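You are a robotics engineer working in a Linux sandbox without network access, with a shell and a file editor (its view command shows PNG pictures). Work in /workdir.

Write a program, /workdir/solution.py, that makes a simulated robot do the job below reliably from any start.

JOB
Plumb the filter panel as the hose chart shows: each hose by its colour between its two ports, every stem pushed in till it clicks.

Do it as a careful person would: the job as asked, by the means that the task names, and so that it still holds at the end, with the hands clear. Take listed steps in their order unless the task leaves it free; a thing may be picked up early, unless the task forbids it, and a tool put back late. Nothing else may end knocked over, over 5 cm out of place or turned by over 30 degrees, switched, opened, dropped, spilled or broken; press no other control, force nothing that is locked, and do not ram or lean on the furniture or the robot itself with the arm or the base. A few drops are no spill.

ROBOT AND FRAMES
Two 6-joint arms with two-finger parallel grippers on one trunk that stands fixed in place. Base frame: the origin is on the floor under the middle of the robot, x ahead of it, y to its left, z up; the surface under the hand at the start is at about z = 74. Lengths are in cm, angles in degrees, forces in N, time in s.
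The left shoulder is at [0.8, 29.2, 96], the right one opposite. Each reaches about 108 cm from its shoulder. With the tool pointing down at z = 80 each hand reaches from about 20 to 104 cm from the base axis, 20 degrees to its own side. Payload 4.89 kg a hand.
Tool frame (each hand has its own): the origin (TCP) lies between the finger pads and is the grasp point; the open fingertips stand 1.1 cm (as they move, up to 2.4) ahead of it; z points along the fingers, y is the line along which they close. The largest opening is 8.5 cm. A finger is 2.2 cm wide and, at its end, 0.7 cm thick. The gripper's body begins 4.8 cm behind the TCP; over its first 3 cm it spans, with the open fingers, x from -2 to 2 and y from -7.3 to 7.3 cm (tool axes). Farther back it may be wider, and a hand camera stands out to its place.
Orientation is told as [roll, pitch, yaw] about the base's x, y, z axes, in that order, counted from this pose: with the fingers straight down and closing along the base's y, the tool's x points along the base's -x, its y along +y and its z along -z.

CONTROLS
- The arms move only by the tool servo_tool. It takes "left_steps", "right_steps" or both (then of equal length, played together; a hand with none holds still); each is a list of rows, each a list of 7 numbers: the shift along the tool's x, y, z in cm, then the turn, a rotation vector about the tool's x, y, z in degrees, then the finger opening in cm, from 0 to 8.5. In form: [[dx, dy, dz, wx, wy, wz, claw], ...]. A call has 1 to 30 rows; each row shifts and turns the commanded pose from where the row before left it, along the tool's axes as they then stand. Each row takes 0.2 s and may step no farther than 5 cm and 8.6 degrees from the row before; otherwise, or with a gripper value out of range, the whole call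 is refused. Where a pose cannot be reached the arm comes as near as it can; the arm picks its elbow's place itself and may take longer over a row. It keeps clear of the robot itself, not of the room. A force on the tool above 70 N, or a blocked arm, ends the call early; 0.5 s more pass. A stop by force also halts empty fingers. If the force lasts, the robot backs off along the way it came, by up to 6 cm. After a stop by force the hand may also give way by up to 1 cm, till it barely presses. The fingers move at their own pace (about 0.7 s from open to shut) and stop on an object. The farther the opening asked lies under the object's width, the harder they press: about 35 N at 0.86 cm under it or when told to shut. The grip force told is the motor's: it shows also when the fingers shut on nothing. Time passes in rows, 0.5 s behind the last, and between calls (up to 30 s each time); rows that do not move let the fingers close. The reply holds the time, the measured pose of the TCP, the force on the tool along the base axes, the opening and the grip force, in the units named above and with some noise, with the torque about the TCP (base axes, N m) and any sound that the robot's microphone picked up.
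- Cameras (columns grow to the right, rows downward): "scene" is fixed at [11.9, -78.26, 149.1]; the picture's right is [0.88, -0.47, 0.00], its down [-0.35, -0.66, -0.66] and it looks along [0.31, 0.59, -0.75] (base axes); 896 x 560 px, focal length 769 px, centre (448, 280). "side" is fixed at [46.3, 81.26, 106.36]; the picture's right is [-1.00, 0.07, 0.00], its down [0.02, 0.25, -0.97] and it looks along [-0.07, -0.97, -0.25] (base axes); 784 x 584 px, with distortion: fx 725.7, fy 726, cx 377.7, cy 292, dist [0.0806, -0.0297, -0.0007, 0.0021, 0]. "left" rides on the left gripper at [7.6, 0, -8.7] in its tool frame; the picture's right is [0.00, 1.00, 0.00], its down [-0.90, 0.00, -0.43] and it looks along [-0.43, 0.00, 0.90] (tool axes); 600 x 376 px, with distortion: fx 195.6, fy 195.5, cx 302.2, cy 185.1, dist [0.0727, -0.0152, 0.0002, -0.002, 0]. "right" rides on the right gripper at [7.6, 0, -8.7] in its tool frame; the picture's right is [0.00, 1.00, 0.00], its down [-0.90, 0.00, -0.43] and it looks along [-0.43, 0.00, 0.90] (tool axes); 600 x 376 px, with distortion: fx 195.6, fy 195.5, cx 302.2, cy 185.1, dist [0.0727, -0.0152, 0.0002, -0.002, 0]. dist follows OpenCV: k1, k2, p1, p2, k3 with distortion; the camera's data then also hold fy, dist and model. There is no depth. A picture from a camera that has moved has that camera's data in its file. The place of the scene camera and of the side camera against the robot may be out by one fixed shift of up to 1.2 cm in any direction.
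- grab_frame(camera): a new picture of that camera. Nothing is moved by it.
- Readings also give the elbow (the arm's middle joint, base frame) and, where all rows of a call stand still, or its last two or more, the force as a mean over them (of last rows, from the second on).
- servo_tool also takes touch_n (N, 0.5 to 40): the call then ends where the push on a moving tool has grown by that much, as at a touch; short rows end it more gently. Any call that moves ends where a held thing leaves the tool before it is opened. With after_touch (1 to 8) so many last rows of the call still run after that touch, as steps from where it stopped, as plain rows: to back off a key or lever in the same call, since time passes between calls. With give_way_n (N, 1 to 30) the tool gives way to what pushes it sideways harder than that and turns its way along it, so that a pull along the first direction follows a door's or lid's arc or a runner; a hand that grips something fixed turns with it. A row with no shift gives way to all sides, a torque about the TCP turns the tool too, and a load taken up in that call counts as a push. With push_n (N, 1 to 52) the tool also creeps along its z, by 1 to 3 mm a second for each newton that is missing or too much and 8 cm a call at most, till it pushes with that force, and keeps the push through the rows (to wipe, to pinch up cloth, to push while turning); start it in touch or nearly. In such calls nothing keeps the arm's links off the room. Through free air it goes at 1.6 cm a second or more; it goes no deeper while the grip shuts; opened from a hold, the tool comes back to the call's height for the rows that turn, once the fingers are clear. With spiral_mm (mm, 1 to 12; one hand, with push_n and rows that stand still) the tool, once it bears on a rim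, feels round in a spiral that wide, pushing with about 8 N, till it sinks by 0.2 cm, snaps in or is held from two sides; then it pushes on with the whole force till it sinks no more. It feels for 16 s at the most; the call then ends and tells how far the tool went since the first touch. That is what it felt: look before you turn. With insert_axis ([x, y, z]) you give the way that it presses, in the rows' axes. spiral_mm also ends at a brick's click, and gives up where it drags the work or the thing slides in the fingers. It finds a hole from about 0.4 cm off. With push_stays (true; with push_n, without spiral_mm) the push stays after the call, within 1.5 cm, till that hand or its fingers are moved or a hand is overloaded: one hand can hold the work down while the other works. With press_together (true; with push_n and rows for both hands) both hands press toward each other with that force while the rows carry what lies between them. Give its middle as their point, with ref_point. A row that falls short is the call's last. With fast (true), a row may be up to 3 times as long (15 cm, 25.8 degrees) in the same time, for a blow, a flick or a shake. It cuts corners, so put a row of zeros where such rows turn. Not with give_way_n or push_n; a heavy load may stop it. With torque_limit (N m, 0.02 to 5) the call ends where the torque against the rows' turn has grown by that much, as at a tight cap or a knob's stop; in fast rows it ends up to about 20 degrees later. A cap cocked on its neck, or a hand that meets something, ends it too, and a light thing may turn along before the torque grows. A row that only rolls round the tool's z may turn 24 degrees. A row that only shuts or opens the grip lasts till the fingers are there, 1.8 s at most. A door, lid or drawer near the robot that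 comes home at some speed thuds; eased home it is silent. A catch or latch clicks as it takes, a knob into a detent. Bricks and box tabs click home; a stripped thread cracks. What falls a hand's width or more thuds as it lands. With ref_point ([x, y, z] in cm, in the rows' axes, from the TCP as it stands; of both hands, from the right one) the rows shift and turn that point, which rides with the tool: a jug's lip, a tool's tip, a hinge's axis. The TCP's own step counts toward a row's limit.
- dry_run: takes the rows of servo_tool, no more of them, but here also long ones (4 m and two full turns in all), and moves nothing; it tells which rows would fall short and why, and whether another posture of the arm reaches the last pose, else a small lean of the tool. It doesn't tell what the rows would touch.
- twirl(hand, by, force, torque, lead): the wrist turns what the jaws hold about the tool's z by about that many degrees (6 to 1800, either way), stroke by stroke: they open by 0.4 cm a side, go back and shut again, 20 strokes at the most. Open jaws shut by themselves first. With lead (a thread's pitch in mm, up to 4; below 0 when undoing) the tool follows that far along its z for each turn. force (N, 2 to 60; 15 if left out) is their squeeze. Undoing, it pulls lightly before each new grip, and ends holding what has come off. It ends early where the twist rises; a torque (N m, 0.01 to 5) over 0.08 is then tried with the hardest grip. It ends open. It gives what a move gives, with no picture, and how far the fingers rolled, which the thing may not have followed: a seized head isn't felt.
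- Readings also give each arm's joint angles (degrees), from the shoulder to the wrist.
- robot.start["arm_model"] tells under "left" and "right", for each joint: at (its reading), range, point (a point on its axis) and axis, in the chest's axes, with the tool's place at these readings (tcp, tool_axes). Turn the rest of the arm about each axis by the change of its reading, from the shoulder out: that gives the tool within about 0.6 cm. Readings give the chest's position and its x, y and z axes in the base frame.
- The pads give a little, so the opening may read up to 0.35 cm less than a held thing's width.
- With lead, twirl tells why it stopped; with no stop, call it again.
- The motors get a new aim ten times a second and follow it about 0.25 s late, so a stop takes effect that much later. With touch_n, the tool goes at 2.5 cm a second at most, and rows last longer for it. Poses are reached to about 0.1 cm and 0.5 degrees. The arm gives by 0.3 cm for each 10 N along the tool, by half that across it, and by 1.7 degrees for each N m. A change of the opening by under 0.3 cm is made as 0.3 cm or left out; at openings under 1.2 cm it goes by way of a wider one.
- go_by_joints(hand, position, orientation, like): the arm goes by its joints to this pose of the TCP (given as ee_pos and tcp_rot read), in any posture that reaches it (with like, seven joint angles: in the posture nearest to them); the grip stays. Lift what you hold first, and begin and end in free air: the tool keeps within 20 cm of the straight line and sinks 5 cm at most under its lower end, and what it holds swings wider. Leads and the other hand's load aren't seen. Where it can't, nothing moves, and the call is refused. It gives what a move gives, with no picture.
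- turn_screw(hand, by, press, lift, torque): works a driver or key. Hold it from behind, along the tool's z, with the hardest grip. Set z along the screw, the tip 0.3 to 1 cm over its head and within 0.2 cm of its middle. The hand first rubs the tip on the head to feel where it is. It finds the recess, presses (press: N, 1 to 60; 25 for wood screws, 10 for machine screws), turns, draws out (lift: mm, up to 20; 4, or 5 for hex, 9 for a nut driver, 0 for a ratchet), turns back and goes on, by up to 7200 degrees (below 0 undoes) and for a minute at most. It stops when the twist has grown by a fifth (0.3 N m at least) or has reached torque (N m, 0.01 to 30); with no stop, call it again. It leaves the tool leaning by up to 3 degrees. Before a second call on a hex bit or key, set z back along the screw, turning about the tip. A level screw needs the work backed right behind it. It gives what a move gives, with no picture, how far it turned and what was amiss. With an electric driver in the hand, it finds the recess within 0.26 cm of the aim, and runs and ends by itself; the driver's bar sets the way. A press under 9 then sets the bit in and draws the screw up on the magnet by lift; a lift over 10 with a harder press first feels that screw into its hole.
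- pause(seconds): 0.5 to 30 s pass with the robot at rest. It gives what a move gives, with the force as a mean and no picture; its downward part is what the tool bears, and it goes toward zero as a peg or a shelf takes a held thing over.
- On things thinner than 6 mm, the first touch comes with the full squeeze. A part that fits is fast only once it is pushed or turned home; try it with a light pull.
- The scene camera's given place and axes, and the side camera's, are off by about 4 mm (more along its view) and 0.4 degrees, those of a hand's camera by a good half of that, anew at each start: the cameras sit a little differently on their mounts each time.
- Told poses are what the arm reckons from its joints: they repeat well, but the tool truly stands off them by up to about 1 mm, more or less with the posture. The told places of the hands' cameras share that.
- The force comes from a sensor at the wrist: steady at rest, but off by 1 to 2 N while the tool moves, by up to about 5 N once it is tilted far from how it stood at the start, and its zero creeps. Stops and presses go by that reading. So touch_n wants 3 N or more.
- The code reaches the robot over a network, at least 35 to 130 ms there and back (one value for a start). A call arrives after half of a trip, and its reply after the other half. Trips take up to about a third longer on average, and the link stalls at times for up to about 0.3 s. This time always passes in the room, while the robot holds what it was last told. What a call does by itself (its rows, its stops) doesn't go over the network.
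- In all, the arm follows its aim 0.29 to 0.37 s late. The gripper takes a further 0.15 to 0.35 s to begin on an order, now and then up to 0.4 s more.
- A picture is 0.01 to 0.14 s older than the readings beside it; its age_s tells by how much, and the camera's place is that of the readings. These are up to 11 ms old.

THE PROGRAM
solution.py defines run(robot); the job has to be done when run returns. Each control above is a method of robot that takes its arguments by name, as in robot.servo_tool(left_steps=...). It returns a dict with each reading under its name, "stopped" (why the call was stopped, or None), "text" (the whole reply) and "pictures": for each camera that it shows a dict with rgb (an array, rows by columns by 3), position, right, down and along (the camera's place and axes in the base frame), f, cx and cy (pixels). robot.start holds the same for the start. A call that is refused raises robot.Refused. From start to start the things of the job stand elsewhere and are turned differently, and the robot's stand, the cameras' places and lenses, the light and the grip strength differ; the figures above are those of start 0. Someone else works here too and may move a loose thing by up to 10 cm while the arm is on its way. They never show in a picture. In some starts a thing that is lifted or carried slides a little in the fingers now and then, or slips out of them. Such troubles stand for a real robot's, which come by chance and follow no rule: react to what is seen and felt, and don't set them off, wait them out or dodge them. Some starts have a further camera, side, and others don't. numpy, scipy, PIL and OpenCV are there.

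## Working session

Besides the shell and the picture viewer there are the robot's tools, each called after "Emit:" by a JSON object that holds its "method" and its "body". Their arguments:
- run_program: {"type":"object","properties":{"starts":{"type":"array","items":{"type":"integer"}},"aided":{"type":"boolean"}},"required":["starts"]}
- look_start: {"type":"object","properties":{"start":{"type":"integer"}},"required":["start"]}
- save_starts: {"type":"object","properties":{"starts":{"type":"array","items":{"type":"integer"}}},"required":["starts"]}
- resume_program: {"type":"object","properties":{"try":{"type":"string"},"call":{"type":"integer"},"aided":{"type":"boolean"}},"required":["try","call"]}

Start 0 reads:
t: 0.0
left_ee_pos: [55.54, 7.5, 108.31]
left_tcp_rot: [0.0, 0.0, 0.0]
left_ft_force: [0.0, 0.0, 0.0]
left_ft_torque: [0.0, 0.0, 0.0]
left_grip_width: 8.53
left_gripper_force: 0.0
left_joint angles: [22.0, 13.6, 0.0, 83.5, 97.0, 90.0, 22.1]
left_elbow: [15.0, 37.6, 137.3]
right_ee_pos: [55.59, -37.9, 102.78]
right_tcp_rot: [-0.1, 0.0, 0.0]
right_ft_force: [0.0, 0.0, 0.0]
right_ft_torque: [0.0, 0.0, 0.0]
right_grip_width: 8.53
right_gripper_force: 0.1
right_joint angles: [-10.9, 0.6, 0.0, 106.5, 107.1, 90.1, -10.9]
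right_elbow: [6.61, -41.4, 138.5]
chest position: [0.01, -0.01, 96.02]
chest axes: [[1.0, 0.0004, 0.0], [-0.0004, 1.0, 0.0], [0.0, 0.0, 1.0]]
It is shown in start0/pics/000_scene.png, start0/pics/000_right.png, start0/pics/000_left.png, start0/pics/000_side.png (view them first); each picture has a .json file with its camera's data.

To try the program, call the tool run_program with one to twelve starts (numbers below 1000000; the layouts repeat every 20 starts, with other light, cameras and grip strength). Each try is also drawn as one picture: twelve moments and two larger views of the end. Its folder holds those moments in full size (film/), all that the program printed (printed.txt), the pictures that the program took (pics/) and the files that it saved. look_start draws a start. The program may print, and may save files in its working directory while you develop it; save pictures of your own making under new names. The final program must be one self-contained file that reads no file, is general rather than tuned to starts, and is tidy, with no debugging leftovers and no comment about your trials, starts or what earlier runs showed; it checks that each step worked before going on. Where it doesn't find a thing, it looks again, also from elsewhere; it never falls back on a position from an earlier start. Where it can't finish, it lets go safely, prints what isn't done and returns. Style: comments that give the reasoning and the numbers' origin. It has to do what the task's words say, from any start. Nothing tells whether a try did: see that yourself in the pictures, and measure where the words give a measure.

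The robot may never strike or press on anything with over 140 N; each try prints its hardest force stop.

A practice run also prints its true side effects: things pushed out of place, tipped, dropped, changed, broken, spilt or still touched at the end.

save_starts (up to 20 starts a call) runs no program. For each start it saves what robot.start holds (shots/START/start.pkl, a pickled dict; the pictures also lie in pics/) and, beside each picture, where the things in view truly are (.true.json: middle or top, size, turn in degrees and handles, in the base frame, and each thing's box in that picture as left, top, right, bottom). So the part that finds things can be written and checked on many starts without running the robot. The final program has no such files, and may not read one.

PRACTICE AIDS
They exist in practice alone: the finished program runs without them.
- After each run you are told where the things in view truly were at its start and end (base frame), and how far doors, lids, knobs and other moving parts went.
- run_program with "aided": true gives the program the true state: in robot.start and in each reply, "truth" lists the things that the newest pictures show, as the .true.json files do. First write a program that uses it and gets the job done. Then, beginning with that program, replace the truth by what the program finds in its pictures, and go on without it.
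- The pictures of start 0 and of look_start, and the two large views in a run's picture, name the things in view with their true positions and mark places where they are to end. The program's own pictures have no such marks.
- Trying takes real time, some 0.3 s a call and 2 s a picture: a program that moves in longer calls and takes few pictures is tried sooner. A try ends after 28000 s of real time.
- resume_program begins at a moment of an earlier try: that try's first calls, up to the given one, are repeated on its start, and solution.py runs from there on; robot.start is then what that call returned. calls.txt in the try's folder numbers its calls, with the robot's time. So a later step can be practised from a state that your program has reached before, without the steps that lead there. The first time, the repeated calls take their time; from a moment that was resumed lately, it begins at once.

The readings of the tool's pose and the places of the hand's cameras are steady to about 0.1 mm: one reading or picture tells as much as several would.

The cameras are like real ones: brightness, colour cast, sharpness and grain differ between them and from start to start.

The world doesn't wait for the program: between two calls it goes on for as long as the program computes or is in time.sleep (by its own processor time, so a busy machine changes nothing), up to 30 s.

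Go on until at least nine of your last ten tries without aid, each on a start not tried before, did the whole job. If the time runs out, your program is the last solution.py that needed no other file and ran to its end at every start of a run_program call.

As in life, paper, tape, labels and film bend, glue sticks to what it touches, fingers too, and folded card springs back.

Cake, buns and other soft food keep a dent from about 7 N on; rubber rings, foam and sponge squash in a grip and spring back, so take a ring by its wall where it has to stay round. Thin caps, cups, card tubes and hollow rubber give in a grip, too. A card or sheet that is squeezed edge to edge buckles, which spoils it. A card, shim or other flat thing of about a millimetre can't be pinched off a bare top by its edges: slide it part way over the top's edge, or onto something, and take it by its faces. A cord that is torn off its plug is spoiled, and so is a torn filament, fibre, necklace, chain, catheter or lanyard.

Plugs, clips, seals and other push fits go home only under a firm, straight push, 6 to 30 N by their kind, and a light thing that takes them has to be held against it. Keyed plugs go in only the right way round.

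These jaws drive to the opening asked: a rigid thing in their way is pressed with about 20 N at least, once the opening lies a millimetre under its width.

```bash
cd /workdir; ls -laR . | head -50; cat start0/pics/*.json; nproc; free -g; python3 -c "import cv2, scipy, numpy; print(cv2.__version__, scipy.__version__, numpy.__version__)"
```

```text
.:
total 16
drwxr-xr-x  4 agent agent 4096 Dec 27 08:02 .
drwxr-xr-x 22 root  root  4096 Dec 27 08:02 ..
drwxr-xr-x  2 agent agent 4096 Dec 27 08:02 pics
drwxr-xr-x  3 agent agent 4096 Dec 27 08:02 start0

./pics:
total 8
drwxr-xr-x 2 agent agent 4096 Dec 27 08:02 .
drwxr-xr-x 4 agent agent 4096 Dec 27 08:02 ..

./start0:
total 12
drwxr-xr-x 3 agent agent 4096 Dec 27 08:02 .
drwxr-xr-x 4 agent agent 4096 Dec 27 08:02 ..
drwxr-xr-x 2 agent agent 4096 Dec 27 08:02 pics

./start0/pics:
total 1964
drwxr-xr-x 2 agent agent   4096 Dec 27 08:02 .
drwxr-xr-x 3 agent agent   4096 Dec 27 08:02 ..
-rw-r--r-- 1 agent agent    265 Jan  1  1970 000_left.json
-rw-r--r-- 1 agent agent 313743 Jan  1  1970 000_left.png
-rw-r--r-- 1 agent agent    268 Jan  1  1970 000_right.json
-rw-r--r-- 1 agent agent 302879 Jan  1  1970 000_right.png
-rw-r--r-- 1 agent agent    194 Jan  1  1970 000_scene.json
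-rw-r--r-- 1 agent agent 688795 Jan  1  1970 000_scene.png
-rw-r--r-- 1 agent agent    273 Jan  1  1970 000_side.json
-rw-r--r-- 1 agent agent 671771 Jan  1  1970 000_side.png
{"position": [47.9, 7.5, 117.03], "right": [-0.0011, 1.0, 0.0001], "down": [0.9033, 0.001, 0.429], "along": [0.429, 0.0006, -0.9033], "f": 195.6, "cx": 302.2, "cy": 185.1, "fy": 195.5, "dist": [0.0727, -0.0152, 0.0002, -0.002, 0], "model": "radial", "age_s": 0.033}{"position": [48.0, -37.99, 111.5], "right": [-0.0007, 1.0, -0.0004], "down": [0.9029, 0.0008, 0.4298], "along": [0.4298, 0.0, -0.9029], "f": 195.6, "cx": 302.2, "cy": 185.1, "fy": 195.5, "dist": [0.0727, -0.0152, 0.0002, -0.002, 0], "model": "radial", "age_s": 0.033}{"position": [11.9, -78.26, 149.1], "right": [0.8849, -0.4658, 0.0], "down": [-0.3491, -0.6632, -0.662], "along": [0.3084, 0.5858, -0.7495], "f": 769.3, "cx": 448.0, "cy": 280.0, "age_s": 0.098}{"position": [46.3, 81.26, 106.36], "right": [-0.9972, 0.0749, 0.0], "down": [0.0188, 0.2502, -0.968], "along": [-0.0725, -0.9653, -0.2509], "f": 725.7, "cx": 377.7, "cy": 292.0, "fy": 726.0, "dist": [0.0806, -0.0297, -0.0007, 0.0021, 0], "model": "radial", "age_s": 0.082}2
               total        used        free      shared  buff/cache   available
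Mem:               3           0           3           0           0           3
Swap:              0           0           0
4.12.0 1.16.1 2.3.5
```

View /workdir/start0/pics/000_scene.png

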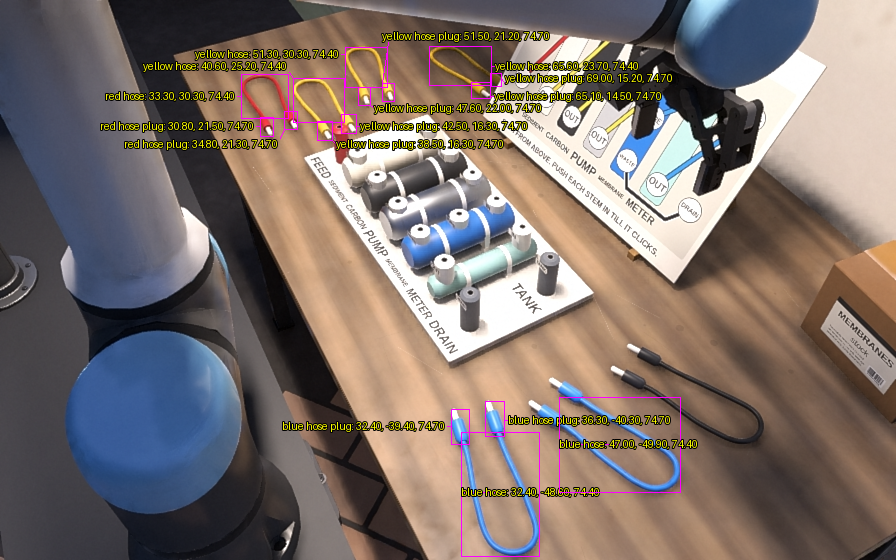

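View /workdir/start0/pics/000_right.png

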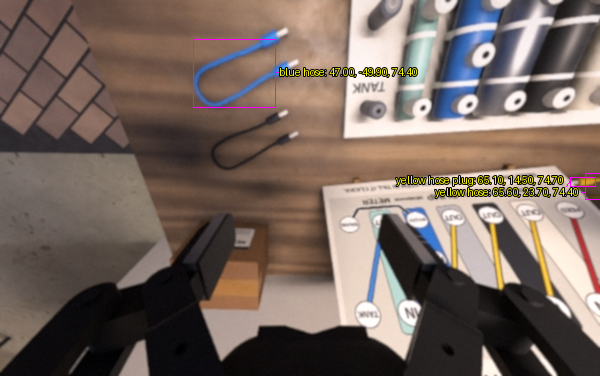

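View /workdir/start0/pics/000_left.png

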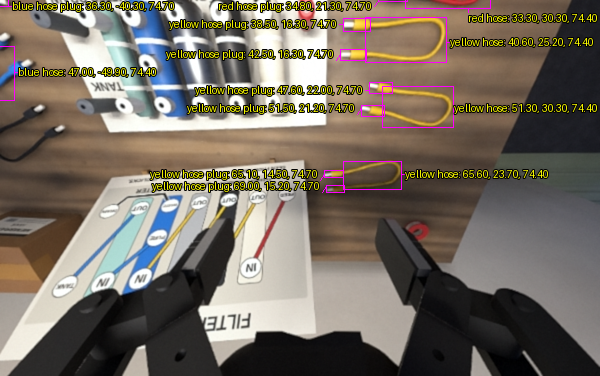

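View /workdir/start0/pics/000_side.png

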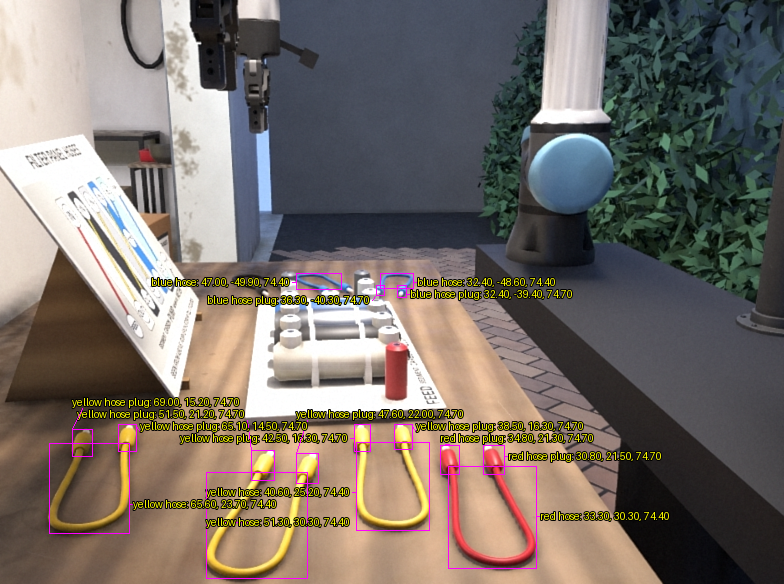

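Emit:
{"method": "save_starts", "body": {"starts": [0,1,2,3,4,5,6,7,8,9,10,11,12,13,14,15,16,17,18,19]}}

```text
shots/0: start.pkl, pics/000_scene.true.json, pics/000_right.true.json, pics/000_left.true.json, pics/000_side.true.json
shots/1: start.pkl, pics/000_scene.true.json, pics/000_right.true.json, pics/000_left.true.json, pics/000_side.true.json
shots/2: start.pkl, pics/000_scene.true.json, pics/000_right.true.json, pics/000_left.true.json, pics/000_side.true.json
shots/3: start.pkl, pics/000_scene.true.json, pics/000_right.true.json, pics/000_left.true.json, pics/000_side.true.json
shots/4: start.pkl, pics/000_scene.true.json, pics/000_right.true.json, pics/000_left.true.json, pics/000_side.true.json
shots/5: start.pkl, pics/000_scene.true.json, pics/000_right.true.json, pics/000_left.true.json, pics/000_side.true.json
shots/6: start.pkl, pics/000_scene.true.json, pics/000_right.true.json, pics/000_left.true.json, pics/000_side.true.json
shots/7: start.pkl, pics/000_scene.true.json, pics/000_right.true.json, pics/000_left.true.json, pics/000_side.true.json
shots/8: start.pkl, pics/000_scene.true.json, pics/000_right.true.json, pics/000_left.true.json, pics/000_side.true.json
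shots/9: start.pkl, pics/000_scene.true.json, pics/000_right.true.json, pics/000_left.true.json, pics/000_side.true.json
shots/10: start.pkl, pics/000_scene.true.json, pics/000_right.true.json, pics/000_left.true.json, pics/000_side.true.json
shots/11: start.pkl, pics/000_scene.true.json, pics/000_right.true.json, pics/000_left.true.json, pics/000_side.true.json
shots/12: start.pkl, pics/000_scene.true.json, pics/000_right.true.json, pics/000_left.true.json, pics/000_side.true.json
shots/13: start.pkl, pics/000_scene.true.json, pics/000_right.true.json, pics/000_left.true.json, pics/000_side.true.json
shots/14: start.pkl, pics/000_scene.true.json, pics/000_right.true.json, pics/000_left.true.json, pics/000_side.true.json
shots/15: start.pkl, pics/000_scene.true.json, pics/000_right.true.json, pics/000_left.true.json, pics/000_side.true.json
shots/16: start.pkl, pics/000_scene.true.json, pics/000_right.true.json, pics/000_left.true.json, pics/000_side.true.json
shots/17: start.pkl, pics/000_scene.true.json, pics/000_right.true.json, pics/000_left.true.json, pics/000_side.true.json
shots/18: start.pkl, pics/000_scene.true.json, pics/000_right.true.json, pics/000_left.true.json, pics/000_side.true.json
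shots/19: start.pkl, pics/000_scene.true.json, pics/000_right.true.json, pics/000_left.true.json, pics/000_side.true.json
```

```bash
cd /workdir; ls -la shots/0 shots/0/pics; cat shots/0/pics/000_scene.true.json; echo; python3 -c "
import pickle
d=pickle.load(open('shots/0/start.pkl','rb'))
for k,v in d.items():
    if k=='pictures':
        for c,p in v.items():
            print(c,{kk:(vv if kk!='rgb' else vv.shape) for kk,vv in p.items()})
    else: print(k,v)
"
```

```text
shots/0:
total 4152
drwxr-xr-x  3 agent agent    4096 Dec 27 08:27 .
drwxr-xr-x 22 agent agent    4096 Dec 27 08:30 ..
drwxr-xr-x  2 agent agent    4096 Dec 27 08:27 pics
-rw-r--r--  1 agent agent 4237757 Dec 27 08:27 start.pkl

shots/0/pics:
total 1992
drwxr-xr-x 2 agent agent   4096 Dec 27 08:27 .
drwxr-xr-x 3 agent agent   4096 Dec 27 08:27 ..
-rw-r--r-- 1 agent agent    265 Jan  1  1970 000_left.json
-rw-r--r-- 1 agent agent 303679 Jan  1  1970 000_left.png
-rw-r--r-- 1 agent agent   2739 Jan  1  1970 000_left.true.json
-rw-r--r-- 1 agent agent    268 Jan  1  1970 000_right.json
-rw-r--r-- 1 agent agent 307793 Jan  1  1970 000_right.png
-rw-r--r-- 1 agent agent   2469 Jan  1  1970 000_right.true.json
-rw-r--r-- 1 agent agent    194 Jan  1  1970 000_scene.json
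-rw-r--r-- 1 agent agent 698741 Jan  1  1970 000_scene.png
-rw-r--r-- 1 agent agent   2835 Jan  1  1970 000_scene.true.json
-rw-r--r-- 1 agent agent    273 Jan  1  1970 000_side.json
-rw-r--r-- 1 agent agent 677178 Jan  1  1970 000_side.png
-rw-r--r-- 1 agent agent   2844 Jan  1  1970 000_side.true.json
{"time_s": 0.0, "things": [{"name": "red hose", "centre": [33.3, 30.3, 74.4], "corners": [[30.9, 23.5, 74.7], [34.9, 23.3, 74.7], [35.4, 35.4, 74.3], [31.6, 35.6, 74.3]], "top_z": 74.7, "box": [241, 74, 288, 118]}, {"name": "red hose plug", "centre": [30.8, 21.5, 74.7], "size": [1.4, 1.4, 4.2], "yaw": 4.0, "tilt": 90, "foot_top_z": [74.0, 75.4], "box": [260, 117, 273, 136]}, {"name": "red hose plug", "centre": [34.8, 21.3, 74.7], "size": [1.4, 1.4, 4.2], "yaw": 173.0, "tilt": 90, "foot_top_z": [74.0, 75.4], "box": [284, 111, 297, 129]}, {"name": "yellow hose", "centre": [40.6, 25.2, 74.4], "corners": [[38.7, 30.5, 74.3], [38.5, 18.3, 74.7], [42.5, 18.3, 74.7], [42.5, 30.3, 74.3]], "top_z": 74.7, "box": [293, 78, 344, 122]}, {"name": "yellow hose plug", "centre": [38.5, 16.3, 74.7], "size": [1.4, 1.4, 4.2], "yaw": 5.0, "tilt": 90, "foot_top_z": [74.0, 75.4], "box": [317, 121, 332, 140]}, {"name": "yellow hose plug", "centre": [42.5, 16.3, 74.7], "size": [1.4, 1.4, 4.2], "yaw": 174.0, "tilt": 90, "foot_top_z": [74.0, 75.4], "box": [341, 114, 356, 133]}, {"name": "yellow hose", "centre": [51.3, 30.3, 74.4], "corners": [[48.0, 23.9, 74.7], [51.9, 23.1, 74.7], [54.1, 35.0, 74.3], [50.4, 35.8, 74.3]], "top_z": 74.7, "box": [345, 47, 387, 87]}, {"name": "yellow hose plug", "centre": [47.6, 22.0, 74.7], "size": [1.4, 1.4, 4.2], "yaw": -5.0, "tilt": 90, "foot_top_z": [74.0, 75.4], "box": [358, 87, 370, 105]}, {"name": "yellow hose plug", "centre": [51.5, 21.2, 74.7], "size": [1.4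, 1.4, 4.2], "yaw": 163.0, "tilt": 90, "foot_top_z": [74.0, 75.4], "box": [382, 83, 394, 101]}, {"name": "yellow hose", "centre": [65.6, 23.7, 74.4], "corners": [[62.8, 28.5, 74.3], [64.7, 16.5, 74.7], [68.7, 17.2, 74.7], [66.6, 29.0, 74.3]], "top_z": 74.7, "box": [429, 46, 491, 85]}, {"name": "yellow hose plug", "centre": [65.1, 14.5, 74.7], "size": [1.4, 1.4, 4.2], "yaw": 15.0, "tilt": 90, "foot_top_z": [74.0, 75.4], "box": [471, 82, 490, 98]}, {"name": "yellow hose plug", "centre": [69.0, 15.2, 74.7], "size": [1.4, 1.4, 4.2], "yaw": -176.0, "tilt": 90, "foot_top_z": [74.0, 75.4], "box": [490, 73, 501, 86]}, {"name": "blue hose", "centre": [32.4, -48.6, 74.4], "corners": [[29.5, -53.2, 74.3], [33.2, -54.1, 74.3], [35.9, -42.3, 74.7], [32.0, -41.4, 74.7]], "top_z": 74.7, "box": [461, 432, 539, 556]}, {"name": "blue hose plug", "centre": [32.4, -39.4, 74.7], "size": [1.4, 1.4, 4.2], "yaw": 7.0, "tilt": 90, "foot_top_z": [74.0, 75.4], "box": [451, 409, 469, 444]}, {"name": "blue hose plug", "centre": [36.3, -40.3, 74.7], "size": [1.4, 1.4, 4.2], "yaw": 139.0, "tilt": 90, "foot_top_z": [74.0, 75.4], "box": [485, 401, 504, 436]}, {"name": "blue hose", "centre": [47.0, -49.9, 74.4], "corners": [[42.5, -44.3, 74.7], [47.2, -55.3, 74.3], [50.9, -53.9, 74.3], [46.2, -42.7, 74.7]], "top_z": 74.7, "box": [559, 397, 680, 492]}]}
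stopped None
text t: 0.0
left_ee_pos: [55.54, 7.5, 108.31]
left_tcp_rot: [0.0, 0.0, 0.0]
left_ft_force: [0.0, 0.0, 0.0]
left_ft_torque: [0.0, 0.0, 0.0]
left_grip_width: 8.53
left_gripper_force: 0.0
left_joint angles: [22.0, 13.6, 0.0, 83.5, 97.0, 90.0, 22.1]
left_elbow: [15.0, 37.6, 137.3]
right_ee_pos: [55.59, -37.9, 102.78]
right_tcp_rot: [-0.1, 0.0, 0.0]
right_ft_force: [0.0, 0.0, 0.0]
right_ft_torque: [0.0, 0.0, 0.0]
right_grip_width: 8.53
right_gripper_force: 0.1
right_joint angles: [-10.9, 0.6, 0.0, 106.5, 107.1, 90.1, -10.9]
right_elbow: [6.61, -41.4, 138.5]
chest position: [0.01, -0.01, 96.02]
chest axes: [[1.0, 0.0004, 0.0], [-0.0004, 1.0, 0.0], [0.0, 0.0, 1.0]]
t 0.0
left_ee_pos [55.54, 7.5, 108.31]
left_tcp_rot [0.0, 0.0, 0.0]
left_ft_force [0.0, 0.0, 0.0]
left_ft_torque [0.0, 0.0, 0.0]
left_grip_width 8.53
left_gripper_force 0.0
left_joint angles [22.0, 13.6, 0.0, 83.5, 97.0, 90.0, 22.1]
left_elbow [15.0, 37.6, 137.3]
right_ee_pos [55.59, -37.9, 102.78]
right_tcp_rot [-0.1, 0.0, 0.0]
right_ft_force [0.0, 0.0, 0.0]
right_ft_torque [0.0, 0.0, 0.0]
right_grip_width 8.53
right_gripper_force 0.1
right_joint angles [-10.9, 0.6, 0.0, 106.5, 107.1, 90.1, -10.9]
right_elbow [6.61, -41.4, 138.5]
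chest position [0.01, -0.01, 96.02]
chest axes [[1.0, 0.0004, 0.0], [-0.0004, 1.0, 0.0], [0.0, 0.0, 1.0]]
scene {'position': array([ 11.9 , -78.26, 149.1 ]), 'right': array([ 0.8849, -0.4658,  0.    ]), 'down': array([-0.3491, -0.6632, -0.662 ]), 'along': array([ 0.3084,  0.5858, -0.7495]), 'f': 769.3, 'cx': 448.0, 'cy': 280.0, 'age_s': 0.098, 'rgb': (560, 896, 3)}
right {'position': array([ 48.  , -37.99, 111.5 ]), 'right': array([-7.e-04,  1.e+00, -4.e-04]), 'down': array([9.029e-01, 8.000e-04, 4.298e-01]), 'along': array([ 0.4298,  0.    , -0.9029]), 'f': 195.6, 'cx': 302.2, 'cy': 185.1, 'fy': 195.5, 'dist': array([ 0.0727, -0.0152,  0.0002, -0.002 ,  0.    ]), 'model': 'radial', 'age_s': 0.033, 'rgb': (376, 600, 3)}
left {'position': array([ 47.9 ,   7.5 , 117.03]), 'right': array([-1.1e-03,  1.0e+00,  1.0e-04]), 'down': array([0.9033, 0.001 , 0.429 ]), 'along': array([ 4.290e-01,  6.000e-04, -9.033e-01]), 'f': 195.6, 'cx': 302.2, 'cy': 185.1, 'fy': 195.5, 'dist': array([ 0.0727, -0.0152,  0.0002, -0.002 ,  0.    ]), 'model': 'radial', 'age_s': 0.033, 'rgb': (376, 600, 3)}
side {'position': array([ 46.3 ,  81.26, 106.36]), 'right': array([-0.9972,  0.0749,  0.    ]), 'down': array([ 0.0188,  0.2502, -0.968 ]), 'along': array([-0.0725, -0.9653, -0.2509]), 'f': 725.7, 'cx': 377.7, 'cy': 292.0, 'fy': 726.0, 'dist': array([ 0.0806, -0.0297, -0.0007,  0.0021,  0.    ]), 'model': 'radial', 'age_s': 0.082, 'rgb': (584, 784, 3)}
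arm_model {'left': {'at': [22.03, 13.55, 0.0, 83.48, 97.03, 89.98, 22.06], 'range': [[-170.0, 170.0], [-95.0, 112.0], [0.0, 0.0], [2.0, 164.0], [-66.0, 273.0], [-170.0, 170.0], [-175.0, 175.0]], 'point': [[6.0, 42.0, 0.0], [0.82, 29.21, 0.0], [0.82, 29.21, 0.0], [14.97, 37.61, 41.32], [51.04, 23.02, 36.52], [46.27, 11.25, 36.52], [55.54, 7.49, 26.52]], 'axis': [[0.0, 0.0, -1.0], [0.3751, 0.927, 0.0], [0.0, 0.0, 0.0], [0.3751, 0.927, 0.0], [-0.3751, -0.927, 0.0], [0.927, -0.3751, -0.0001], [0.0002, 0.0003, 1.0]], 'slides': [False, False, False, False, False, False, False], 'tcp': [55.54, 7.49, 12.31], 'tool_axes': [[-1.0, -0.0004, 0.0002], [-0.0004, 1.0, -0.0003], [-0.0002, -0.0003, -1.0]]}, 'right': {'at': [-10.91, 0.58, 0.0, 106.52, 107.15, 90.05, -10.92], 'range': [[-170.0, 170.0], [-95.0, 112.0], [0.0, 0.0], [2.0, 164.0], [-66.0, 273.0], [-170.0, 170.0], [-175.0, 175.0]], 'point': [[6.0, -42.0, 0.0], [8.61, -28.45, 0.0], [8.61, -28.45, 0.0], [6.55, -41.39, 42.5], [43.34, -48.48, 30.97], [45.75, -36.01, 30.97], [55.57, -37.92, 20.98]], 'axis': [[0.0, 0.0, 1.0], [0.1892, 0.9819, 0.0], [0.0, 0.0, 0.0], [0.1892, 0.9819, 0.0], [-0.1892, -0.9819, 0.0], [-0.9819, 0.1893, -0.0009], [0.0007, -0.0011, -1.0]], 'slides': [False, False, False, False, False, False, False], 'tcp': [55.58, -37.93, 6.78], 'tool_axes': [[-1.0, -0.0001, -0.0007], [-0.0001, 1.0, -0.0011], [0.0007, -0.0011, -1.0]]}}
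```

```bash
cd /workdir; mkdir -p v; python3 -c "
import cv2, numpy as np
for k in range(5):
    ims=[cv2.imread(f'shots/{i}/pics/000_scene.png') for i in range(4*k,4*k+4)]
    print([i.shape for i in ims])
    ims=[cv2.resize(i,(896,560)) for i in ims]
    cv2.imwrite(f'v/m{k}.png',np.vstack([np.hstack(ims[:2]),np.hstack(ims[2:])]))
"
```

```text
[(560, 896, 3), (560, 896, 3), (560, 896, 3), (560, 896, 3)]
[(560, 896, 3), (560, 896, 3), (560, 896, 3), (560, 896, 3)]
[(560, 896, 3), (560, 896, 3), (560, 896, 3), (560, 896, 3)]
[(560, 896, 3), (560, 896, 3), (560, 896, 3), (560, 896, 3)]
[(560, 896, 3), (560, 896, 3), (560, 896, 3), (560, 896, 3)]
```

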